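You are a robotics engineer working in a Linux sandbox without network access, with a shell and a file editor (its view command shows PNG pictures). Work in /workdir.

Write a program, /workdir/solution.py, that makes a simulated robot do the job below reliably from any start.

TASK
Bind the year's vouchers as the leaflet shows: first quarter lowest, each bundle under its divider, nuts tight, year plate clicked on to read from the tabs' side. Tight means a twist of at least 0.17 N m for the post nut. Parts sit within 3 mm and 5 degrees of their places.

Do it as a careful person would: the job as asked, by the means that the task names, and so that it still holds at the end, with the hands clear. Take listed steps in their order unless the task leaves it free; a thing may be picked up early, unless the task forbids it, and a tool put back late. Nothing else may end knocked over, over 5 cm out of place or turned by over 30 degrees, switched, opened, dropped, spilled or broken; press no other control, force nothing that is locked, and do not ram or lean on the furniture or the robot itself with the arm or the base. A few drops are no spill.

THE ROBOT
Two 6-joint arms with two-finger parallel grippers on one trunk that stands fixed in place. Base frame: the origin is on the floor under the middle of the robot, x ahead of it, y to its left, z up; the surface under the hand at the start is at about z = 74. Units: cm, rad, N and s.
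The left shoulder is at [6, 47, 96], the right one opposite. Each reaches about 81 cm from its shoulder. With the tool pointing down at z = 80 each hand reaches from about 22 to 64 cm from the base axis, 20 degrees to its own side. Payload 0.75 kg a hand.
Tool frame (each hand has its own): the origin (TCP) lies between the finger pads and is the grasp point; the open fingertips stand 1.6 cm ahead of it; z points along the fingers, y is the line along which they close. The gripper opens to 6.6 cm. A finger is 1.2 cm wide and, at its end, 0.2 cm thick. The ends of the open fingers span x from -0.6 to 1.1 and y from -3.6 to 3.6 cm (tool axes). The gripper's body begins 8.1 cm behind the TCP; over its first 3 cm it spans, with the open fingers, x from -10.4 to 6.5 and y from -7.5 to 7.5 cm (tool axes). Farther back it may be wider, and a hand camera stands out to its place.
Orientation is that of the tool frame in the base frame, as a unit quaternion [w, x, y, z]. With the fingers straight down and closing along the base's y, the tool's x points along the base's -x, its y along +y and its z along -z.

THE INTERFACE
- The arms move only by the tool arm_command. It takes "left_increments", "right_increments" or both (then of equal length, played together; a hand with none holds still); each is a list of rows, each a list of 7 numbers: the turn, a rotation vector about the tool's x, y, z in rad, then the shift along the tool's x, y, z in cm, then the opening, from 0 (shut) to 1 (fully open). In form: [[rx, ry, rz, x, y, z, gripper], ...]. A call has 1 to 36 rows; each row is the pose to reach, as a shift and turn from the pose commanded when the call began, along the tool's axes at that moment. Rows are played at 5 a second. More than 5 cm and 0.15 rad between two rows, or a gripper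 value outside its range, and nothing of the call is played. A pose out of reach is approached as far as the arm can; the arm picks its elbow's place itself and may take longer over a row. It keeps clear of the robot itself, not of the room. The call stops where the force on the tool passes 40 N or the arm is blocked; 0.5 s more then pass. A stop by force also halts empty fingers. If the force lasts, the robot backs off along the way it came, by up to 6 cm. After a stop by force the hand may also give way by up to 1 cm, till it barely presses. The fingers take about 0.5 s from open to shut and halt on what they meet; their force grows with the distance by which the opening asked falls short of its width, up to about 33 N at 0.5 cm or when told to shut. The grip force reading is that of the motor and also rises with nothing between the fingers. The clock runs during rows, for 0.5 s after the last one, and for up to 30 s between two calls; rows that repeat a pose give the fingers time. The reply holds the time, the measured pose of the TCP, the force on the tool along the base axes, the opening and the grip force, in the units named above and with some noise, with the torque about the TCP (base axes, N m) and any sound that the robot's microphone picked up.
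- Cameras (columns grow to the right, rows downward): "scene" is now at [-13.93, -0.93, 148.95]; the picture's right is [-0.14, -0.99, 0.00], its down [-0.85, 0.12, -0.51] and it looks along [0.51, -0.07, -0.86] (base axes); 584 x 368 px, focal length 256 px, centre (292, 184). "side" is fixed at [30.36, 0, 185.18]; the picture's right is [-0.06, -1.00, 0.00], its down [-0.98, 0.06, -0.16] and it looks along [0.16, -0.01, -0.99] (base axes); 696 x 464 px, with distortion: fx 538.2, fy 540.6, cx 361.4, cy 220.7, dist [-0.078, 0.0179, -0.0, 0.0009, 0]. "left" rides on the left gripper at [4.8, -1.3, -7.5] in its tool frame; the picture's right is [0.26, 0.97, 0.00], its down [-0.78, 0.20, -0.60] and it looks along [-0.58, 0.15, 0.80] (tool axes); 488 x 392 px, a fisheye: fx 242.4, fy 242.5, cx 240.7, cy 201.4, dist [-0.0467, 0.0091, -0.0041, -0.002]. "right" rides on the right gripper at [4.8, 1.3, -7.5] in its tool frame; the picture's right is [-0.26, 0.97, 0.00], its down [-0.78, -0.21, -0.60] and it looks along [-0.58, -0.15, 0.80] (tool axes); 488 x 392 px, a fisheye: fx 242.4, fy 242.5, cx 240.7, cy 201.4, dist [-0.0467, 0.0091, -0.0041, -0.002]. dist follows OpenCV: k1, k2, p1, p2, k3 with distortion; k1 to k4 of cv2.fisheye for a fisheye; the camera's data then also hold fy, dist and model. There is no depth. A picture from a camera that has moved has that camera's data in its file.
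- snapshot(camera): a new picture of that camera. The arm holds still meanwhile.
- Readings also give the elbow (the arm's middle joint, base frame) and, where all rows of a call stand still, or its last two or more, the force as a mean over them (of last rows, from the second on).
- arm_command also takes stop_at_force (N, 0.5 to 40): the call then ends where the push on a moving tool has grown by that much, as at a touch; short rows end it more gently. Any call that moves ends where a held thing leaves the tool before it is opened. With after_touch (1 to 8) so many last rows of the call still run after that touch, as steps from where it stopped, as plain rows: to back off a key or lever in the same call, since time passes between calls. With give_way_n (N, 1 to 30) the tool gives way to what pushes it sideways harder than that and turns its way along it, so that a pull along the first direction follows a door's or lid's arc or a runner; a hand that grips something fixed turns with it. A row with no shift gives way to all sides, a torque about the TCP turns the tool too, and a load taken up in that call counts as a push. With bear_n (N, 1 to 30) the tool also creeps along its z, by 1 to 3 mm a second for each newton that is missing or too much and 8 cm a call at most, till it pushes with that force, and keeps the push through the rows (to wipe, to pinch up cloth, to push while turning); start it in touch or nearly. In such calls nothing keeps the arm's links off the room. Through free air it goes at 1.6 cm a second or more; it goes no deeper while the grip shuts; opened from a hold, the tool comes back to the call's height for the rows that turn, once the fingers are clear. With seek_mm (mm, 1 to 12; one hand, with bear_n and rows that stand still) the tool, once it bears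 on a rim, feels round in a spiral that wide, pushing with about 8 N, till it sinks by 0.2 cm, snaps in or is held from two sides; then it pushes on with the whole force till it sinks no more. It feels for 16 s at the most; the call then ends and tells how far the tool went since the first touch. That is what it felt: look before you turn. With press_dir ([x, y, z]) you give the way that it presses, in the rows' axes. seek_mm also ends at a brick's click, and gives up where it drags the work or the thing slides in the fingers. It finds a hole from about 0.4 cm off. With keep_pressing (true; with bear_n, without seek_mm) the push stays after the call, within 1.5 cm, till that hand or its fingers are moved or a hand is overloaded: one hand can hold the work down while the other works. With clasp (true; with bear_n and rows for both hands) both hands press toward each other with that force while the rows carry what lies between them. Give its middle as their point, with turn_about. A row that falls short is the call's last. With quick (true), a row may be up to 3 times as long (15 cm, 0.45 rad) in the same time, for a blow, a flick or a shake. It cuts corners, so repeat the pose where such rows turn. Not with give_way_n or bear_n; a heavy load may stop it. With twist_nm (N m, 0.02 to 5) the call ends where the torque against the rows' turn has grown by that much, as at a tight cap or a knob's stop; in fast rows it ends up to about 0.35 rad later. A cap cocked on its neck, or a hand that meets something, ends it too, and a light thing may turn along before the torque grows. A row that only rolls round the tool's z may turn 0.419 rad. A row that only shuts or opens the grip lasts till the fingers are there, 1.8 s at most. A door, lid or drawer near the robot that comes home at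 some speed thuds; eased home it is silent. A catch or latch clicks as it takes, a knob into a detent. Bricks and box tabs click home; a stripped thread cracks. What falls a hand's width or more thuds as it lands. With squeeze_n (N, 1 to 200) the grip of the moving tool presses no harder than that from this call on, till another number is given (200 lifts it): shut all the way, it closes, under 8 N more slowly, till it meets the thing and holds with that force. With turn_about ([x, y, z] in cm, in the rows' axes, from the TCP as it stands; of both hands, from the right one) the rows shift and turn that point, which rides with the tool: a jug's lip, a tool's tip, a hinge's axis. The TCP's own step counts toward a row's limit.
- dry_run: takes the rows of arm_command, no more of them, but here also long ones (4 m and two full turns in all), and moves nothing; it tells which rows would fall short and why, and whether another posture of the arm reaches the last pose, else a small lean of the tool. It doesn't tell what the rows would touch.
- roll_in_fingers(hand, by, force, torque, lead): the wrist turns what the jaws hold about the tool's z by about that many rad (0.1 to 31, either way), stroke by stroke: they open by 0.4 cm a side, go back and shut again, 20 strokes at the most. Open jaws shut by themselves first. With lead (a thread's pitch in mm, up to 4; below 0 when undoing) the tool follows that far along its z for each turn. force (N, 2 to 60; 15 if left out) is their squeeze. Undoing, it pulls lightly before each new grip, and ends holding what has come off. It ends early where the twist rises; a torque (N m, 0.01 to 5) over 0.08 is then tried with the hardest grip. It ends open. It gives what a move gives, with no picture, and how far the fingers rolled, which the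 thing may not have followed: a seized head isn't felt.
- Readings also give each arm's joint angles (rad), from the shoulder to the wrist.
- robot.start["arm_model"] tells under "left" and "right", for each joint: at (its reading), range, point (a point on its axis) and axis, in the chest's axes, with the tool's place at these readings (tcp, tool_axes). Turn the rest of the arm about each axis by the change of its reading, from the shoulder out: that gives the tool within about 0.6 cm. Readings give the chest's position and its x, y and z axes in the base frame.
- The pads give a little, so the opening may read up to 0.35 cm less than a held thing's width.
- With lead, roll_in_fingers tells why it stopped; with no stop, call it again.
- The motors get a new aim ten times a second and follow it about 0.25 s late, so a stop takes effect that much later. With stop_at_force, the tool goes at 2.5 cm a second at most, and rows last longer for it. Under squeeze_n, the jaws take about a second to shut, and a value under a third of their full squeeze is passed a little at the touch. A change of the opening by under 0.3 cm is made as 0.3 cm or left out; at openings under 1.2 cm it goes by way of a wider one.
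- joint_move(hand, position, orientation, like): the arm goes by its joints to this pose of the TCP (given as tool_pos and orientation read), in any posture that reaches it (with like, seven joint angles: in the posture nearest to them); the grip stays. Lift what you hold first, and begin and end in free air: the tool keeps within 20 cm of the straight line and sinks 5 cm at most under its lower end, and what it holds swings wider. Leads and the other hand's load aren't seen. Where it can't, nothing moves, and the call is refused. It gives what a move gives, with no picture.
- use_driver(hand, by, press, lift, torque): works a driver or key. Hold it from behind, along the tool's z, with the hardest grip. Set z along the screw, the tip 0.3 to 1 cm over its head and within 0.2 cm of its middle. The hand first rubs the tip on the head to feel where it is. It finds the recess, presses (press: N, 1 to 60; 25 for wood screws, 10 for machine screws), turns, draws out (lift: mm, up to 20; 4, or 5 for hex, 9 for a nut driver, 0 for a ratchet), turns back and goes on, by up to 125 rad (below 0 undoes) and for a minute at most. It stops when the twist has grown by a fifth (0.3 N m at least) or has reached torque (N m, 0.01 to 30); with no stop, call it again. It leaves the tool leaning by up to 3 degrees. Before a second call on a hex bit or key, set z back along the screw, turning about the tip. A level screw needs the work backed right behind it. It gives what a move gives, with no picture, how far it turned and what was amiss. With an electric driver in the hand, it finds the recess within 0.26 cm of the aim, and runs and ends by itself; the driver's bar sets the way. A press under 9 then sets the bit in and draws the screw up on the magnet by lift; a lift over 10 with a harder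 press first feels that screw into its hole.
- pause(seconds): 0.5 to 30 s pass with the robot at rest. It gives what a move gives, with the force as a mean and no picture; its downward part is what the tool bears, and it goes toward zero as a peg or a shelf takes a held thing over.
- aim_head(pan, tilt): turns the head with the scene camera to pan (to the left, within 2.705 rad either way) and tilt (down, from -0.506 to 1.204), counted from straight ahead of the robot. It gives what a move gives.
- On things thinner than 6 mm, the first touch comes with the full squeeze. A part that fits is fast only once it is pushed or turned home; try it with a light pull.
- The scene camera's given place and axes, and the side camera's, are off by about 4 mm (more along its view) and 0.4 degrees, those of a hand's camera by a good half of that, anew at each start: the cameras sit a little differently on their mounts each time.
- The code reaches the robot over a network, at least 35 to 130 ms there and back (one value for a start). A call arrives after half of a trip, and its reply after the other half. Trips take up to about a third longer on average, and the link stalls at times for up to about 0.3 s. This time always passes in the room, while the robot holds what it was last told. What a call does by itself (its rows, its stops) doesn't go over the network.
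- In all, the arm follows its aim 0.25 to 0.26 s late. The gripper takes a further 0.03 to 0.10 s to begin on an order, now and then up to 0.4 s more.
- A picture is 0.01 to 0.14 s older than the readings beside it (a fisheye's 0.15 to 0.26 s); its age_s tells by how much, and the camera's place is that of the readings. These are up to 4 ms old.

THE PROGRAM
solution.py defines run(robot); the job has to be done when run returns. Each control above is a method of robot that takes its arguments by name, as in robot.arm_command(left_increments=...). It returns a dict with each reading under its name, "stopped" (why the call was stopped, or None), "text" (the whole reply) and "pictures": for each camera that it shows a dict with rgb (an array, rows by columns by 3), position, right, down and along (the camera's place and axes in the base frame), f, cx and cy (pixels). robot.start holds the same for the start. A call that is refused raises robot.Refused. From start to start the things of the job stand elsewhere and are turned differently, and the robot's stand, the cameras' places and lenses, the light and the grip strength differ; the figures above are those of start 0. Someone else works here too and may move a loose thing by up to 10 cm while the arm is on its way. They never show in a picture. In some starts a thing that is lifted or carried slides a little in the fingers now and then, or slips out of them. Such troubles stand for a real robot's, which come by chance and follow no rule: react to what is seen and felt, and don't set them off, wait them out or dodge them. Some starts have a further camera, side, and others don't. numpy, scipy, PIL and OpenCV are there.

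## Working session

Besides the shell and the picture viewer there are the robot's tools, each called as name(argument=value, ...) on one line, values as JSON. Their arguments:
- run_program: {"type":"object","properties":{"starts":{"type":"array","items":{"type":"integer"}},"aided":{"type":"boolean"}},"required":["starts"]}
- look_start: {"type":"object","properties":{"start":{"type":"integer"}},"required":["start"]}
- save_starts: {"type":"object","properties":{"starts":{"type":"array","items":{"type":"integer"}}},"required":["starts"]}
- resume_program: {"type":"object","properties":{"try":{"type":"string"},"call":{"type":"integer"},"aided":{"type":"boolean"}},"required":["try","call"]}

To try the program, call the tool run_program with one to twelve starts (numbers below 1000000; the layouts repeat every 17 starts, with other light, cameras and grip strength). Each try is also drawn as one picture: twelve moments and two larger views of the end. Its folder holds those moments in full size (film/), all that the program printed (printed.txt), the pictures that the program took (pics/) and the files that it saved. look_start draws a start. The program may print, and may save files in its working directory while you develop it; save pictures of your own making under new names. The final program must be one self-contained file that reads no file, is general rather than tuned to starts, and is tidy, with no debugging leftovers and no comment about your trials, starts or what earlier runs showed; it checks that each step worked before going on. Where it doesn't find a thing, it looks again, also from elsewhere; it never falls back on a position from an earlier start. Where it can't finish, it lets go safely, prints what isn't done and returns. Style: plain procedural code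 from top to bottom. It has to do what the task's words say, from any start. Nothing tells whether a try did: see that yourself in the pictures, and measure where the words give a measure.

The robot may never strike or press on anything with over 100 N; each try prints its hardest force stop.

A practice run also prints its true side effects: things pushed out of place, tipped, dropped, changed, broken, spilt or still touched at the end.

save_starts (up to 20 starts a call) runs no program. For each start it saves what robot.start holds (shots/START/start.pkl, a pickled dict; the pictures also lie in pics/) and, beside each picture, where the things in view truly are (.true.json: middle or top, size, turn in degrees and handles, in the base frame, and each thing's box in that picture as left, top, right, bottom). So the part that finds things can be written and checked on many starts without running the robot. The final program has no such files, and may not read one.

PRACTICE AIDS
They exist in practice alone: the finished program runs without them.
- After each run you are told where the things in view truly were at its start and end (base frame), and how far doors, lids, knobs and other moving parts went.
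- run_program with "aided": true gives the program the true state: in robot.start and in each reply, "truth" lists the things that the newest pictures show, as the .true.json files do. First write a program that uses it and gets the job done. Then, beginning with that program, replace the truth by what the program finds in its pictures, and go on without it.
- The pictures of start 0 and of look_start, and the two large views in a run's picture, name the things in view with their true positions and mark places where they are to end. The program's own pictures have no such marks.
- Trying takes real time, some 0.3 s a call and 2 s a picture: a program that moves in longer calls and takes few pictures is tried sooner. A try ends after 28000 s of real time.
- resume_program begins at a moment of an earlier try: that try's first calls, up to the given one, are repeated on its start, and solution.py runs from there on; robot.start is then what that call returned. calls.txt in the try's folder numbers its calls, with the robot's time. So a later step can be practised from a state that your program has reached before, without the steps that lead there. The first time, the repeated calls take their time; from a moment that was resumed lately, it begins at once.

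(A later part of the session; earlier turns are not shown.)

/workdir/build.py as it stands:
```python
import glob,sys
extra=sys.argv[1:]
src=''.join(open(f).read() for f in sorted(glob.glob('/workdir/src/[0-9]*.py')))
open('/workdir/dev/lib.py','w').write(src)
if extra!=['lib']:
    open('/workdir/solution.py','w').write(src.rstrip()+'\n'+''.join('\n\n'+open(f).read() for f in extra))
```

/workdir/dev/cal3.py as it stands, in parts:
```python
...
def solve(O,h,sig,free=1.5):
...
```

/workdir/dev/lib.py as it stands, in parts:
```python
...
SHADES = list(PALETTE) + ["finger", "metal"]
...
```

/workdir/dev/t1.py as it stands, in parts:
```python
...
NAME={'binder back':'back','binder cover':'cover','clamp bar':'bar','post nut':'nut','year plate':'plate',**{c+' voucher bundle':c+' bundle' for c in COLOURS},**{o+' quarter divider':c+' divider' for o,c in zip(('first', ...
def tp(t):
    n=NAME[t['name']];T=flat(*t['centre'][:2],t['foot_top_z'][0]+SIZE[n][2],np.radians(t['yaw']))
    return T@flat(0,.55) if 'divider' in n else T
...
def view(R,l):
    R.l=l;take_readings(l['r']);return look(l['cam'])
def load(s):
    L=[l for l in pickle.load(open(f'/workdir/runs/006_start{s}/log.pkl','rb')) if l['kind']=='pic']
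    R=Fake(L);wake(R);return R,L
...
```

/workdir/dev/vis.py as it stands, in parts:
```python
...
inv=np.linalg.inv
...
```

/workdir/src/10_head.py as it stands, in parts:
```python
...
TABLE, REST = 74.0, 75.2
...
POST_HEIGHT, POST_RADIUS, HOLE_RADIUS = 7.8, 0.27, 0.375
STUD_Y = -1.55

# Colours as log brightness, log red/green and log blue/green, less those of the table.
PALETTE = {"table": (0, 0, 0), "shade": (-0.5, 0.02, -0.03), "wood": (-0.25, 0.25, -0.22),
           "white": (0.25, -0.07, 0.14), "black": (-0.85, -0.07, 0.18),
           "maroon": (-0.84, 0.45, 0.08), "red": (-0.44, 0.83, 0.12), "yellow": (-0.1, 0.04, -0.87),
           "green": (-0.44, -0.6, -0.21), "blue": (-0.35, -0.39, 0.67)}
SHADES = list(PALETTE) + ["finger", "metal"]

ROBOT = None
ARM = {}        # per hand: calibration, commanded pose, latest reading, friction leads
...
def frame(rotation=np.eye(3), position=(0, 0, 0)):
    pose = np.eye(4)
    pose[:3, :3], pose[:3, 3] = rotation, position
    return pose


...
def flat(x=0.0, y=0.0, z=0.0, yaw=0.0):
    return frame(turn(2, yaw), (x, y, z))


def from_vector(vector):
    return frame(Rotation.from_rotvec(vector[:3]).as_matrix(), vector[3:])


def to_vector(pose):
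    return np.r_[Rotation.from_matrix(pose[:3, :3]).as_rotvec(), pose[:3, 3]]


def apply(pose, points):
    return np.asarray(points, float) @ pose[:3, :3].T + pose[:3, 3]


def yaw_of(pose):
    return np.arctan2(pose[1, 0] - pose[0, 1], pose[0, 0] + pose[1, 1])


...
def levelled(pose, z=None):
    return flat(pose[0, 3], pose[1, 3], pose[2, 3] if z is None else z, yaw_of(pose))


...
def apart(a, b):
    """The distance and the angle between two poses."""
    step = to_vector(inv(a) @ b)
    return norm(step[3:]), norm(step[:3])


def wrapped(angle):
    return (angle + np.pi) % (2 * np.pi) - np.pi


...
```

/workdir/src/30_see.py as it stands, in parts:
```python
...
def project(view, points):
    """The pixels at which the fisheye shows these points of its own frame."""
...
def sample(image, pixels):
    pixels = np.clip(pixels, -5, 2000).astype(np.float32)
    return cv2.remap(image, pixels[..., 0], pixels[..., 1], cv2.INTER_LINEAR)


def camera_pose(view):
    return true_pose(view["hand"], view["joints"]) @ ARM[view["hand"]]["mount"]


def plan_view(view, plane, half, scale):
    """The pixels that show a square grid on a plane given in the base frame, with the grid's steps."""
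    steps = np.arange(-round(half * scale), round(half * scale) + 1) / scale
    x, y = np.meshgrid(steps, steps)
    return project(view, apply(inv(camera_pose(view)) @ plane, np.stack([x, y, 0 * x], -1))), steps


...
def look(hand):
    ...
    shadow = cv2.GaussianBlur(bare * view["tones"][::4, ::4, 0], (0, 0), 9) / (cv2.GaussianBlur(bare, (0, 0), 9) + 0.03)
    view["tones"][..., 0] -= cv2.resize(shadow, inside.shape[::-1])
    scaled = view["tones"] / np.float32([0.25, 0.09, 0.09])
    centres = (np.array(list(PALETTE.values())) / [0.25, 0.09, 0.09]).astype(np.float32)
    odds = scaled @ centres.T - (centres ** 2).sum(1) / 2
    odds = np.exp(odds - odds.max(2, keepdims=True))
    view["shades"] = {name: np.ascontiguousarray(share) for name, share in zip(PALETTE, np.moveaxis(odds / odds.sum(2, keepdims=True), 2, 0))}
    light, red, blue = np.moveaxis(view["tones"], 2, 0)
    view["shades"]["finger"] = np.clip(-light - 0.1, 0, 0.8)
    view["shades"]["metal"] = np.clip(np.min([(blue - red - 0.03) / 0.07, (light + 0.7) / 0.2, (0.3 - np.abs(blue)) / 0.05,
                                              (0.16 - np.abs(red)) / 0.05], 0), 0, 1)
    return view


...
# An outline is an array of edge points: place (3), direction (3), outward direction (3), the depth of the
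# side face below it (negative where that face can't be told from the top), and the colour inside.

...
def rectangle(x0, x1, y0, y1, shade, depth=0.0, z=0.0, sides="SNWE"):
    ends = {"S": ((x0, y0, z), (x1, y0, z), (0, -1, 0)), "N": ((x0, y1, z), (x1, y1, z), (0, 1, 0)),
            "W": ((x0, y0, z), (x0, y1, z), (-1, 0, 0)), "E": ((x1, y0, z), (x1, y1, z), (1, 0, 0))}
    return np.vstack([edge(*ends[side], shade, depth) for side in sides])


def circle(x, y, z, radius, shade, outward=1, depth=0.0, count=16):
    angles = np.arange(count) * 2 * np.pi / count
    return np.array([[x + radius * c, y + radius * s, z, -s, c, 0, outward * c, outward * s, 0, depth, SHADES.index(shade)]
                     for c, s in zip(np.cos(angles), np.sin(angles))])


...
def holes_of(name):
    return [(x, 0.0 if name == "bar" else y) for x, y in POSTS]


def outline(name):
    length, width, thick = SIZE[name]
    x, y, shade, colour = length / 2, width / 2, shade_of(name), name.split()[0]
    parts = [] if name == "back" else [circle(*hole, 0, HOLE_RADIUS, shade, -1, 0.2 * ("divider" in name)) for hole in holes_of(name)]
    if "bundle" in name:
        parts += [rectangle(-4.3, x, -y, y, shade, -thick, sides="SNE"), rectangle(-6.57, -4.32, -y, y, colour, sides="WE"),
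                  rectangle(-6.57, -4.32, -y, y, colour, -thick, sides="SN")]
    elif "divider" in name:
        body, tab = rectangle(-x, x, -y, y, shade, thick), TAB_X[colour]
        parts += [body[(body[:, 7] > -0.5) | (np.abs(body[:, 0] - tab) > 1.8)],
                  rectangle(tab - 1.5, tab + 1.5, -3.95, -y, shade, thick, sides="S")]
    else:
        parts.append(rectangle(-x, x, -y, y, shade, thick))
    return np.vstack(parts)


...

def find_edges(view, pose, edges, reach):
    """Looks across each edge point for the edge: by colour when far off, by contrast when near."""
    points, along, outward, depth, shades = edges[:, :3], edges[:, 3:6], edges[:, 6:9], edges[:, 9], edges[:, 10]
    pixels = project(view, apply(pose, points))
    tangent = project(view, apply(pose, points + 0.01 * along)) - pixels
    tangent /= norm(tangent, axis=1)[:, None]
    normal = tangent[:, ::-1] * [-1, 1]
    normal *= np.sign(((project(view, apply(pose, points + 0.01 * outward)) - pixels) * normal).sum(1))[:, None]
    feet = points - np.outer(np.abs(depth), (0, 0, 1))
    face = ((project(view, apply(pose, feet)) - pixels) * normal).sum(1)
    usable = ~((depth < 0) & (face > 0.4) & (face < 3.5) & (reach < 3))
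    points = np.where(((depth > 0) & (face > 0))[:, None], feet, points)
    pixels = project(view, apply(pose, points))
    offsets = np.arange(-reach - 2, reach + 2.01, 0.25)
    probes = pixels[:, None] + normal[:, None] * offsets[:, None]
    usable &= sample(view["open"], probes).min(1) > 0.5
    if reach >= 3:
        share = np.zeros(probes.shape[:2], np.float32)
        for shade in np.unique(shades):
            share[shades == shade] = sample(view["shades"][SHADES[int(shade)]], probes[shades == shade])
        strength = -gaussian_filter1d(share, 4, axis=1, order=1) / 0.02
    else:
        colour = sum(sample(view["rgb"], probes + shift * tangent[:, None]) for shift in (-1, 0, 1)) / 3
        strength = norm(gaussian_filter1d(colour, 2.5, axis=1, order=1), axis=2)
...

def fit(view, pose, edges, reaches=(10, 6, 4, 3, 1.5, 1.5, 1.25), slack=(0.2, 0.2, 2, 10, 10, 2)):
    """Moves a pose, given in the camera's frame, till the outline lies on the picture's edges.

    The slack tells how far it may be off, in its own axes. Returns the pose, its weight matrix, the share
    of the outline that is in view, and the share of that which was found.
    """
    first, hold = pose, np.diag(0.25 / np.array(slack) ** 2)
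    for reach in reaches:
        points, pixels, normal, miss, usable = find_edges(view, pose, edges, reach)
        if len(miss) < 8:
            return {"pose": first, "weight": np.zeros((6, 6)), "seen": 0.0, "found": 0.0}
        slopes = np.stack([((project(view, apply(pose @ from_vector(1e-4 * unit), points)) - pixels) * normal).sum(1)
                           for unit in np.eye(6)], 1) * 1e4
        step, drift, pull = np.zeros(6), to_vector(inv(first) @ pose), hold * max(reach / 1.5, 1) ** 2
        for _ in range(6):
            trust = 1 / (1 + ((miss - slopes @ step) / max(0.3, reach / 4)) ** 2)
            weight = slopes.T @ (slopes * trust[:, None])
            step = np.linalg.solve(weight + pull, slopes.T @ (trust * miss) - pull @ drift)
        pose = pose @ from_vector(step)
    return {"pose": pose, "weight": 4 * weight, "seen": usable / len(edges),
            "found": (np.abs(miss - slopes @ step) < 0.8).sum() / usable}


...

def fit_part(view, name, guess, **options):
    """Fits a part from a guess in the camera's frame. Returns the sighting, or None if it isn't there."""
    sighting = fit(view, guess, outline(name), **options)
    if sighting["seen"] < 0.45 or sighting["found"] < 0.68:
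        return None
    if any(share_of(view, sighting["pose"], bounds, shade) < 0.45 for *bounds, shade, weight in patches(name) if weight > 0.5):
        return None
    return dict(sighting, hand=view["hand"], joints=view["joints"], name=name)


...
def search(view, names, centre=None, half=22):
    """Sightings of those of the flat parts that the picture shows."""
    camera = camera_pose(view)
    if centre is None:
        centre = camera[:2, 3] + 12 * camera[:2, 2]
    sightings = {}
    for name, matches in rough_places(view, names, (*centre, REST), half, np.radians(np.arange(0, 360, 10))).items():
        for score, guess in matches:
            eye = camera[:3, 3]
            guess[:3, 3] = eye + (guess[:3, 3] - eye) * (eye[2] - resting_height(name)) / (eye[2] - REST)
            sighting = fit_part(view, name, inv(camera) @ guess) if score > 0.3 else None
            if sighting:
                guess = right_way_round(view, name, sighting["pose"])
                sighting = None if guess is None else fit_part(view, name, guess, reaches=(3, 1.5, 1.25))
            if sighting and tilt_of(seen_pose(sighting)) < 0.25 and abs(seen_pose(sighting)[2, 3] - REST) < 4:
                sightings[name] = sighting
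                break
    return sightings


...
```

View /workdir/pics/a.png

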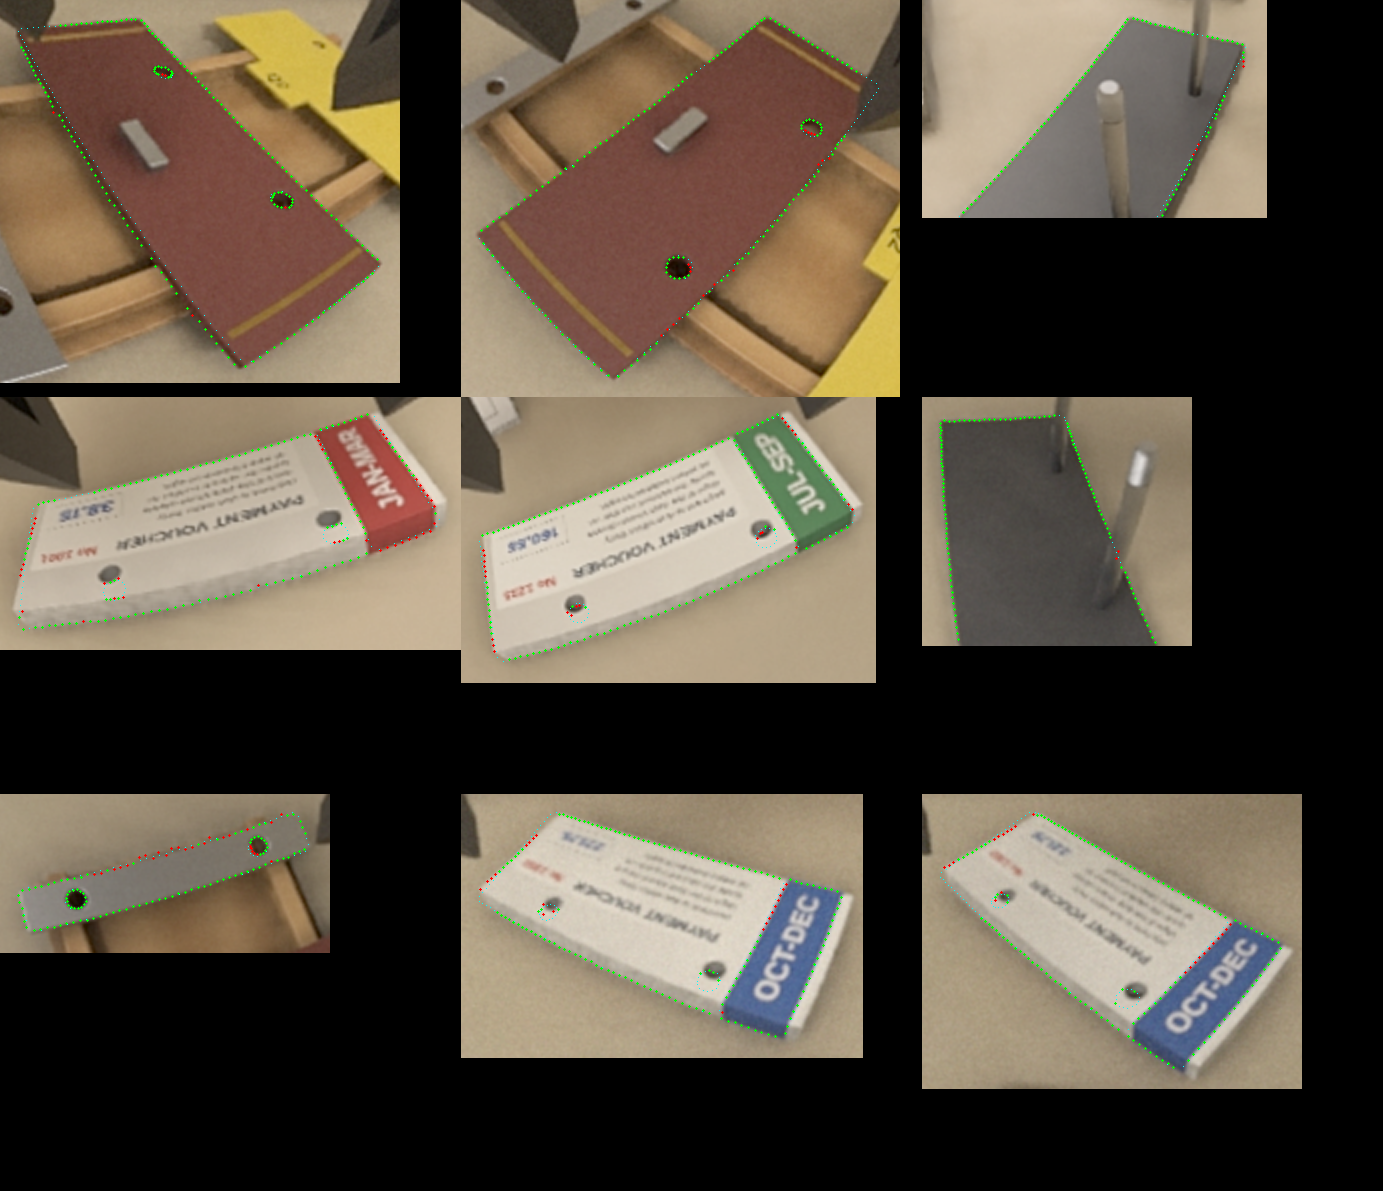

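```bash
cd /workdir; python3 - <<'E'
s=open('src/30_see.py').read()
s=s.replace('''    usable = ~((depth < 0) & (face > 0.4) & (face < 3.5) & (reach < 3))
    points = np.where(((depth > 0) & (face > 0))[:, None], feet, points)
''','''    points = np.where((face > 0)[:, None], feet, points)
''').replace('usable &= sample(view["open"], probes)','usable = sample(view["open"], probes)').replace('np.outer(np.abs(depth), (0, 0, 1))','np.outer(depth, (0, 0, 1))').replace('-thick, sides','thick, sides')
s=s.replace('''side face below it (negative where that face can't be told from the top), and the colour inside.''','''side face below it, and the colour inside.''')
s=s.replace('''    view["shades"]["finger"] =''','''    view["shades"]["dark"] = view["shades"]["maroon"] + view["shades"]["black"]
    view["shades"]["finger"] =''')
s=s.replace("parts.append(rectangle(-x, x, -y, y, shade, thick))",'parts.append(rectangle(-x, x, -y, y, "dark" if name == "cover" else shade, thick))')
s=s.replace("reaches=(10, 6, 4, 3, 1.5, 1.5, 1.25)","reaches=(10, 6, 4, 3, 2.5, 1.5, 1.25)").replace('reaches=(3, 1.5, 1.25))','reaches=(2.5, 1.5, 1.25), **options)')
s=s.replace('''            sighting = fit_part(view, name, inv(camera) @ guess) if score''','''            options = {"slack": LEVEL} if name == "bar" else {}
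            sighting = fit_part(view, name, inv(camera) @ guess, **options) if score''')
s=s.replace('''    return dict(sighting, hand=view["hand"], joints''','''    if name == "bar" and not all(hole_depth(view, sighting["pose"] @ flat(x, y), 0.65) > 0.1 for x, y in holes_of(name)):
        return None
    return dict(sighting, hand=view["hand"], joints''')
s=s.replace('''def fit_part(''','''def hole_depth(view, pose, radius):
    """How much darker or redder a spot is than the ring round it; the pose is in the camera's frame."""
    spot, ring = (sample(view["tones"], project(view, apply(pose, circle(0, 0, 0, r, "metal")[None, :, :3])))[0] for r in (0.18, radius))
    change = np.median(ring, 0) - spot.mean(0)
    return change[0] + change[2] - change[1]


def fit_part(''')
open('src/30_see.py','w').write(s)
s=open('src/10_head.py').read()
s=s.replace('["finger", "metal"]','["dark", "finger", "metal"]\nLEVEL = (0.005, 0.005, 2, 10, 10, 0.05)     # the slack of a fit for a part that lies level at a known height')
s=s.replace('''STUD_Y = -1.55
''','''STUD_Y = -1.55

# The strokes of the year's digits on the plate, and where each digit stands.
DIGITS = {"2": [(-0.29, 0.3), (-0.2, 0.43), (0, 0.49), (0.2, 0.43), (0.27, 0.27), (0.2, 0.08), (-0.2, -0.27), (-0.29, -0.48), (0.3, -0.48)],
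          "0": [(0.29 * np.cos(a), 0.5 * np.sin(a) * (1 + 0.2 * np.cos(a) ** 2)) for a in np.linspace(0, 2 * np.pi, 17)],
          "6": [(0.25, 0.37), (0.05, 0.49), (-0.17, 0.42), (-0.28, 0.15), (-0.28, -0.2), (-0.18, -0.44), (0.02, -0.5), (0.22, -0.42),
                (0.3, -0.2), (0.22, 0.02), (0.03, 0.08), (-0.24, -0.04)]}
YEAR = (("2", -1.42), ("0", -0.5), ("2", 0.39), ("6", 1.3))
''')
open('src/10_head.py','w').write(s)
E
cat > src/35_small.py <<'E'

# ---------------------------------------------------------------- finding the nuts and the plate

def lettering(scale, blur):
    """The plate's face at so many pixels to the cm, rows along y, with the places of its pixels."""
    face = np.ones((171, 401), np.float32)
    for digit, x in YEAR:
        cv2.polylines(face, [np.round((np.array(DIGITS[digit]) + (x + 2, 0.85)) * 100).astype(np.int32)], False, 0, 19)
    x, y = np.meshgrid(np.arange(-int(2 * scale), int(2 * scale) + 1) / scale, np.arange(-int(0.8 * scale), int(0.8 * scale) + 1) / scale)
    return sample(cv2.GaussianBlur(face, (0, 0), 100 * blur), np.dstack([x + 2, y + 0.85]) * 100), np.dstack([x, y, 0 * x])


def fit_plate(view, pose, slack=LEVEL):
    """Lays the lettering on the picture; poses are in the camera's frame. Returns the pose and the likeness."""
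    first, hold, likeness = pose, np.diag(0.25 / np.array(slack) ** 2), 0.0
    pixel = norm(pose[:3, 3]) / view["picture"]["f"]
    for blur in (0.2, 0.2, 0.2, 0.12, 0.12, 0.06, 0.06, 0.0, 0.0, 0.0):
        grey = cv2.GaussianBlur(view["rgb"].mean(2), (0, 0), max(blur / pixel, 0.3))
        face, points = lettering(14, np.hypot(blur, 0.9 * pixel))
        shown = sample(view["open"], project(view, apply(pose, points))) > 0.9
        if shown.mean() < 0.3:
            return first, 0.0
        values, *moved = (sample(grey, project(view, apply(pose @ from_vector(step), points)))[shown]
                          for step in np.vstack([np.zeros(6), np.diag([0.03] * 3 + [0.05] * 3), -np.diag([0.03] * 3 + [0.05] * 3)]))
        slopes = (np.array(moved[:6]) - moved[6:]).T / ([0.06] * 3 + [0.1] * 3)
        terms = np.c_[slopes, face[shown], np.ones(shown.sum()), points[shown][:, 0]] / (3 * values.std() + 1)
        normal, drift = terms.T @ terms, np.r_[hold @ to_vector(inv(first) @ pose), 0, 0, 0]
        normal[:6, :6] += hold
        step = np.linalg.solve(normal, -terms.T @ values / (3 * values.std() + 1) - drift)
        pose, likeness = pose @ from_vector(np.clip(step[:6], -0.25, 0.25)), np.corrcoef(values, face[shown])[0, 1]
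    return pose, likeness


def find_plate(view, centre, half, z=TABLE + 0.9):
    """The plate's pose near this point, or None."""
    scale, camera = 7, camera_pose(view)
    pixels, steps = plan_view(view, flat(*centre, z), half + 2.5, scale)
    grey = sample(cv2.GaussianBlur(view["rgb"].mean(2), (0, 0), 0.6), pixels)
    plain = (norm(view["tones"][..., 1:], axis=2) < 0.11) * view["open"]
    plain = cv2.blur(sample(plain.astype(np.float32), pixels), (13, 13))
    face, matches, middle = lettering(scale, 0.11)[0], [], (len(steps) - 1) / 2
    for yaw in np.radians(np.arange(0, 360, 9)):
        spin = cv2.getRotationMatrix2D((middle, middle), np.degrees(yaw), 1)
        score = cv2.matchTemplate(cv2.warpAffine(grey, spin, grey.shape), face, cv2.TM_CCOEFF_NORMED)
        i0, j0 = face.shape[0] // 2, face.shape[1] // 2
        _, best, _, (j, i) = cv2.minMaxLoc(score * (cv2.warpAffine(plain, spin, grey.shape)[i0:-i0, j0:-j0] > 0.4))
        matches.append((best, flat(*centre, z, yaw) @ flat(steps[j + j0], steps[i + i0])))
    fits = [fit_plate(view, inv(camera) @ guess) for score, guess in sorted(matches, key=lambda match: -match[0])[:5] if score > 0.4]
    pose, likeness = max(fits, key=lambda one: one[1], default=(None, 0))
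    return levelled(camera @ pose) if likeness > 0.8 else None


def fit_nut(view, pose, slack=LEVEL):
    """Fits a nut's rim and hole; poses are in the camera's frame. Returns None if it isn't there."""
    edges = np.vstack([circle(0, 0, 0, 1.22, "metal", count=32), circle(0, 0, 0, 0.36, "metal", -1)])
    result = fit(view, pose, edges, (2.9, 2.5, 2, 1.5, 1.25), (slack[0], slack[1], 0.001, *slack[3:]))
    return result["pose"] if result["found"] > 0.5 and result["seen"] > 0.3 else None


def find_nuts(view, centre, half, z=TABLE + 1.3):
    """The poses of the nuts that lie free near this point."""
    scale, camera = 7, camera_pose(view)
    pixels, steps = plan_view(view, flat(*centre, z), half + 2.5, scale)
    light, red, blue = np.moveaxis(sample(view["tones"], pixels), 2, 0)
    radii = np.hypot(*np.mgrid[-17:18, -17:18]) / scale

    def mean(image, inner, outer):
        ring = ((radii >= inner) & (radii < outer)).astype(np.float32)
        return cv2.filter2D(image.astype(np.float32), -1, ring / ring.sum())

    hole = mean(light, 0.55, 1.1) - mean(light, 0, 0.3)
    sheen = mean(blue - red, 0.45, 1.1) - mean(blue - red, 1.5, 2.4)
    free = (mean(np.hypot(red, blue) < 0.1, 1.5, 2.4) > 0.55) * (mean(np.hypot(red, blue) < 0.3, 0.5, 1.1) > 0.9)
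    score = np.minimum(hole / 0.12, sheen / 0.03) * free * (mean(sample(view["open"], pixels), 0, 1.3) > 0.9)
    score, nuts = score * (hole > 0) * np.clip(hole, 0, 1) ** 0.5 * (score > 1), []
    for _ in range(3):
        _, best, _, (j, i) = cv2.minMaxLoc(score)
        pose = fit_nut(view, inv(camera) @ flat(centre[0] + steps[j], centre[1] + steps[i], z)) if best > 0 else None
        if pose is not None and hole_depth(view, pose, 0.85) > 0.2:
            nuts.append(levelled(camera @ pose))
        cv2.circle(score, (j, i), 2 * scale, 0, -1)
    return nuts

E
python3 build.py lib; cd dev; python3 t3.py; cat > t4.py <<'E'
from t1 import *
cal=pickle.load(open('cal006.pkl','rb'))
import collections
for s in (0,18,36,54,72,90):
    R,L=load(s);ARM.update(pickle.loads(cal[s][0]));D=from_vector(cal[s][1]);t0=time.time()
    TR={(NAME[t['name']],tuple(t['centre'])):D@tp(t) for l in L for t in l['truth'] if t['name'] in NAME and t['size'][0]<5}
    E=collections.defaultdict(list);miss=[];false=[]
    for l in L:
        if l['cam']=='scene' or l['tag']=='grip': continue
        v=view(R,l);C=camera_pose(v);c=C[:2,3]+10*C[:2,2]
        got=[('nut',p) for p in find_nuts(v,c,20)]+[('plate',p) for p in [find_plate(v,c,20)] if p is not None]
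        hit=set()
        for n,p in got:
            k=[k for k,P in TR.items() if k[0]==n and apart(P,p)[0]<1.5]
            if k: hit.add(k[0]);E[k[0]].append([*(p-TR[k[0]])[:2,3]*10,57*wrapped(yaw_of(p)-yaw_of(TR[k[0]]))*(n=='plate'),l.get('thing',{}).get('centre')==list(k[0][1])])
            else: false.append((n,p[:2,3].round()))
        for k,P in TR.items():
            X=(inv(C)@P)[:3,3]
            if k not in hit and norm(P[:2,3]-c)<19 and norm(X)<34 and sample(v['open'],project(v,apply(inv(C)@P,circle(0,0,0,1.5,'metal')[None,:,:3]))).min()>.9: miss.append((k[0],int(norm(X)),int(57*np.arccos((C[2,3]-75)/norm(X)))))
    print(s,int(time.time()-t0),'miss',miss,'false',false)
    for k,e in E.items():
        e=np.array(e);print('    ',k[0],len(e),e.std(0)[:3],e[e[:,3]>0,:3].ravel())
E
python3 t4.py | sed "s/array//g; s/'//g"
```

```text
0 cover True 0.82 seen 0.92 found 0.89 [0.64 0.  ] [0.92 0.71] False
0 cover False 0.83 seen 0.92 found 0.88 [0.62 0.  ] [0.92 0.72] False
0 back False 0.86 seen 1.00 found 0.83 [0.56 3.14] [0.95 0.65] False
0 back True 0.54 seen 0.68 found 0.86 [0.17 3.09] [0.71 0.51] True
0 red bundle False 0.77 seen 0.89 found 0.77 [0.56 0.11] [0.89 0.59 0.51 0.11] False
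18 back True 0.72 seen 0.75 found 0.93 [0.9 0. ] [0.98 0.69] False
18 bar True 0.93 seen 0.98 found 0.76 [0.94 3.14] [0.96 0.38] False
18 red bundle False 0.61 seen 0.80 found 0.82 [0.88 0.12] [0.91 0.57 0.58 0.06] False
18 red bundle False 0.67 seen 0.84 found 0.85 [0.93 0.11] [0.9  0.57 0.56 0.08] False
18 red bundle True 0.58 seen 1.00 found 0.90 [0.94 0.02] [0.62 0.41 0.36 0.07] False
18 red bundle False 0.70 seen 0.80 found 0.84 [0.88 0.11] [0.92 0.6  0.56 0.09] False
36 blue bundle False 0.84 seen 1.00 found 0.74 [0.63 0.12] [0.91 0.57 0.67 0.09] False
36 blue divider True 0.95 seen 0.93 found 0.74 [0.72 3.13] [0.98 0.75 0.  ] True
36 cover True 0.86 seen 0.95 found 0.88 [0.84 0.  ] [0.9  0.71] False
36 red bundle False 0.80 seen 1.00 found 0.81 [0.86 0.11] [0.91 0.61 0.57 0.14] False
36 yellow bundle False 0.98 seen 0.98 found 0.77 [0.61 0.18] [0.86 0.99 0.57 0.15] False
36 yellow bundle False 0.89 seen 0.96 found 0.71 [0.68 0.21] [0.92 0.8  0.61 0.12] False
54 cover False 0.84 seen 1.00 found 0.73 [0.55 0.11] [0.95 0.68] False
54 cover True 0.84 seen 0.98 found 0.65 [0.41 0.07] [0.97 0.7 ] False
54 back False 0.81 seen 1.00 found 0.85 [0.33 3.14] [0.94 0.64] False
54 back True 0.80 seen 0.99 found 0.75 [0.57 3.12] [0.91 0.64] True
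54 red bundle False 0.80 seen 1.00 found 0.81 [0.59 0.15] [0.89 0.64 0.53 0.14] False
54 red bundle False 0.70 seen 0.93 found 0.80 [0.56 0.11] [0.9  0.6  0.51 0.09] False
54 yellow bundle False 0.99 seen 1.00 found 0.74 [0.51 0.17] [0.83 0.88 0.57 0.12] False
72 cover True 0.84 seen 0.98 found 0.55 [0.44 3.13] [0.96 0.69] False
72 bar True 0.90 seen 1.00 found 0.77 [2.   3.08] [0.93 0.44] False
72 bar True 0.89 seen 1.00 found 0.80 [1.37 3.13] [0.95 0.4 ] False
72 yellow bundle False 0.93 seen 1.00 found 0.78 [0.75 0.16] [0.91 0.92 0.55 0.15] False
72 yellow bundle False 0.83 seen 0.94 found 0.75 [0.76 0.14] [0.91 0.82 0.55 0.12] False
90 cover True 0.84 seen 1.00 found 0.94 [0.53 0.01] [0.89 0.7 ] False
90 bar True 0.93 seen 1.00 found 0.85 [0.94 0.26] [0.95 0.4 ] False
90 bar True 0.95 seen 1.00 found 0.64 [0.48 3.14] [0.94 0.39] False
90 yellow bundle False 0.95 seen 0.91 found 0.73 [0.29 0.18] [0.89 0.95 0.58 0.16] False
0 36 miss [] false [(nut, ([58., 28.])), (nut, ([68., 29.])), (nut, ([59., 28.])), (nut, ([31., -3.])), (nut, ([61., 28.])), (nut, ([68., 29.])), (nut, ([43., -4.])), (nut, ([61., 29.])), (nut, ([ 67., -47.]))]
     nut 14 [0.78 0.93 0.  ] [ 2.37 -1.81  0.    3.14 -1.99  0.  ]
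     nut 6 [0.89 0.68 0.  ] [ 2.46 -1.13  0.    2.75 -1.13  0.  ]
     plate 3 [0.25 0.51 0.03] [2.74 0.23 0.17 2.36 0.77 0.22]
18 29 miss [(nut, 14, 21)] false [(nut, ([60., 10.])), (nut, ([61.,  8.])), (nut, ([59.,  9.])), (nut, ([60., 11.])), (nut, ([59., 10.])), (nut, ([59., 10.])), (nut, ([60.,  9.])), (nut, ([45., -8.]))]
     plate 9 [0.46 1.02 0.15] [0.76 2.03 0.   0.91 2.41 0.05]
     nut 10 [1.21 0.94 0.  ] []
     nut 7 [0.29 0.66 0.  ] [ 1.03 -1.43  0.  ]
36 29 miss [] false [(nut, ([61., 42.])), (nut, ([68., 42.])), (nut, ([68., 41.])), (nut, ([ 59., -36.])), (nut, ([56.,  7.])), (nut, ([63., -0.])), (nut, ([ 59., -36.]))]
     nut 8 [0.4  0.45 0.  ] [-0.72  0.78 -0.   -0.28 -0.19 -0.  ]
     plate 5 [0.66 0.33 0.22] [-1.03 -0.12 -0.22 -0.72 -0.01 -0.18]
     nut 6 [0.37 0.13 0.  ] [-0.07  0.15  0.   -0.08  0.18  0.  ]
54 32 miss [(nut, 28, 60), (nut, 31, 60), (nut, 30, 62), (nut, 30, 62)] false [(nut, ([67., 29.])), (nut, ([ 57., -33.])), (nut, ([ 64., -33.])), (nut, ([ 64., -22.])), (nut, ([58., 15.]))]
     nut 8 [0.24 0.45 0.  ] [-0.13  0.18 -0.   -0.31  0.1  -0.  ]
     nut 8 [0.5  0.25 0.  ] [ 0.12 -0.1   0.    0.23 -0.1   0.  ]
     plate 8 [0.29 0.21 0.12] [0.37 0.25 0.53 0.14 0.03 0.41]
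72 29 miss [(nut, 29, 57)] false [(nut, ([74., 44.])), (nut, ([ 42., -32.])), (nut, ([ 53., -41.])), (nut, ([ 54., -43.])), (nut, ([ 53., -41.])), (nut, ([ 53., -41.])), (nut, ([ 76., -20.]))]
     plate 7 [0.63 0.64 0.14] [ 1.58  1.17 -0.09  1.54  1.59 -0.14]
     nut 5 [0.37 0.17 0.  ] [ 1.43  0.72 -0.    1.43  0.73 -0.  ]
     nut 4 [0.36 0.29 0.  ] []
90 31 miss [] false [(nut, ([58., 32.])), (nut, ([60., 32.])), (nut, ([68., 33.])), (nut, ([60., 33.])), (nut, ([67., 33.])), (nut, ([ 41., -42.])), (nut, ([ 75., -33.])), (nut, ([ 75., -32.]))]
     nut 12 [0.29 0.5  0.  ] [ 1.34 -0.1  -0.    1.07  0.01 -0.  ]
     nut 9 [0.38 0.33 0.  ] [ 0.56  0.18 -0.  ]
     plate 5 [0.4  0.28 0.12] []
```

```bash
cd /workdir
python3 - <<'E'
s=open('src/30_see.py').read()
a=s.index('def find_edges');b=s.index('def fit(view')
s=s[:a]+'''def probe(view, pixels, normal, shades, reach):
    """Looks across edge points for the edge: by colour when far off, by contrast when near.

    Returns how far out it lies and how strong it is; the strength is negative where the view is blocked.
    """
    offsets = np.arange(-reach - 2, reach + 2.01, 0.25)
    probes = pixels[:, None] + normal[:, None] * offsets[:, None]
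    if reach >= 3:
        share = np.zeros(probes.shape[:2], np.float32)
        for shade in np.unique(shades):
            share[shades == shade] = sample(view["shades"][SHADES[int(shade)]], probes[shades == shade])
        strength = -gaussian_filter1d(share, 4, axis=1, order=1) / 0.02
    else:
        colour = sum(sample(view["rgb"], probes + shift * normal[:, None, ::-1] * [-1, 1]) for shift in (-1, 0, 1)) / 3
        strength = norm(gaussian_filter1d(colour, 2.5, axis=1, order=1), axis=2)
    each = np.arange(len(pixels))
    peak = np.argmax((strength * np.exp(-(offsets / reach / 2) ** 2))[:, 8:-8], 1) + 8
    for _ in range(2):
        peak += (strength[each, peak + 1] > strength[each, peak]) * 1 - (strength[each, peak - 1] > strength[each, peak])
    a, b, c = (strength[each, peak + shift] for shift in (-1, 0, 1))
    miss = offsets[peak] + 0.25 * np.clip((a - c) / np.minimum(a - 2 * b + c, -1e-9) / 2, -1, 1)
    return miss, np.where(sample(view["open"], probes).min(1) > 0.5, np.abs(b) * (b >= np.maximum(a, c)) * (b > 0), -1)


def find_edges(view, pose, edges, reach):
    """Pairs outline points with edges in the picture. Where a side face shows, its top or its foot will do."""
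    tops, along, outward, shades = edges[:, :3], edges[:, 3:6], edges[:, 6:9], edges[:, 10]
    pixels = project(view, apply(pose, tops))
    normal = (project(view, apply(pose, tops + 0.01 * along)) - pixels)[:, ::-1] * [-1, 1]
    normal *= (np.sign(((project(view, apply(pose, tops + 0.01 * outward)) - pixels) * normal).sum(1)) / norm(normal, axis=1))[:, None]
    feet = tops - np.outer(edges[:, 9], (0, 0, 1))
    face = ((project(view, apply(pose, feet)) - pixels) * normal).sum(1)
    points = np.where((face > 0)[:, None], feet, tops)
    miss, strength = probe(view, project(view, apply(pose, points)), normal, shades, reach)
    if face.max() > 3:
        top_miss, top_strength = probe(view, pixels, normal, shades, reach)
        on_top = (face > 3) & (top_strength > strength)
        if reach >= 3:
            same = np.abs(top_miss - miss - face) < 1.5
            on_top = np.where(same, (face > 3) & (np.abs(top_miss) < np.abs(miss)), on_top)
        points[on_top], miss[on_top], strength[on_top] = tops[on_top], top_miss[on_top], top_strength[on_top]
    found = strength > 1
    return points[found], project(view, apply(pose, points[found])), normal[found], miss[found], (strength >= 0).sum()


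'''+s[b:]
open('src/30_see.py','w').write(s)
E
python3 build.py lib; cd dev; python3 t3.py
```

```text
0 cover True 0.82 seen 0.92 found 0.89 [0.64 0.  ] [0.92 0.71] False
0 cover False 0.83 seen 0.92 found 0.88 [0.62 0.  ] [0.92 0.72] False
0 back False 0.86 seen 1.00 found 0.83 [0.56 3.14] [0.95 0.65] False
0 back True 0.54 seen 0.68 found 0.86 [0.17 3.09] [0.71 0.51] True
0 red bundle False 0.77 seen 0.89 found 0.77 [0.56 0.11] [0.89 0.59 0.51 0.11] False
0 red bundle False 0.68 seen 0.96 found 0.68 [0.93 0.13] [0.64 0.69 0.35 0.12] False
18 back True 0.72 seen 0.75 found 0.93 [0.9 0. ] [0.98 0.69] False
18 bar True 0.93 seen 0.98 found 0.76 [0.94 3.14] [0.96 0.38] False
18 red bundle False 0.61 seen 0.80 found 0.82 [0.88 0.12] [0.91 0.57 0.58 0.06] False
18 red bundle False 0.67 seen 0.84 found 0.85 [0.93 0.11] [0.9  0.57 0.56 0.08] False
18 red bundle True 0.58 seen 1.00 found 0.67 [0.52 0.12] [0.64 0.48 0.34 0.09] False
18 red bundle False 0.70 seen 0.79 found 0.84 [0.88 0.11] [0.92 0.6  0.56 0.09] False
18 blue bundle False 0.84 seen 0.96 found 1.00 [0.9 0. ] [0.83 0.71 0.49 0.15] False
36 blue divider True 0.95 seen 0.93 found 0.74 [0.72 3.13] [0.98 0.75 0.  ] True
36 cover True 0.86 seen 0.95 found 0.88 [0.84 0.  ] [0.9  0.71] False
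36 red bundle True 0.73 seen 0.94 found 0.68 [0.79 0.13] [0.85 0.61 0.47 0.1 ] False
36 red bundle False 0.74 seen 0.93 found 1.00 [0.37 0.01] [0.88 0.68 0.5  0.1 ] False
54 cover False 0.84 seen 1.00 found 0.73 [0.55 0.11] [0.95 0.68] False
54 cover True 0.84 seen 0.98 found 0.65 [0.41 0.07] [0.97 0.7 ] False
54 back False 0.81 seen 1.00 found 0.85 [0.33 3.14] [0.94 0.64] False
54 back True 0.80 seen 0.99 found 0.75 [0.57 3.12] [0.91 0.64] True
54 red bundle False 0.70 seen 0.93 found 0.80 [0.56 0.11] [0.9  0.6  0.51 0.09] False
72 cover True 0.84 seen 0.98 found 0.55 [0.44 3.13] [0.96 0.69] False
72 bar True 0.89 seen 1.00 found 0.80 [1.37 3.13] [0.95 0.4 ] False
72 red bundle False 0.78 seen 1.00 found 0.70 [0.34 0.15] [0.9  0.57 0.48 0.11] False
72 yellow bundle False 0.93 seen 1.00 found 0.78 [0.75 0.16] [0.91 0.92 0.55 0.15] False
90 cover True 0.84 seen 1.00 found 0.94 [0.53 0.01] [0.89 0.7 ] False
90 bar True 0.93 seen 1.00 found 0.85 [0.94 0.26] [0.95 0.4 ] False
90 bar True 0.95 seen 1.00 found 0.64 [0.48 3.14] [0.94 0.39] False
90 green bundle False 0.82 seen 0.97 found 0.99 [0.53 0.01] [0.92 0.66 0.5  0.1 ] False
```

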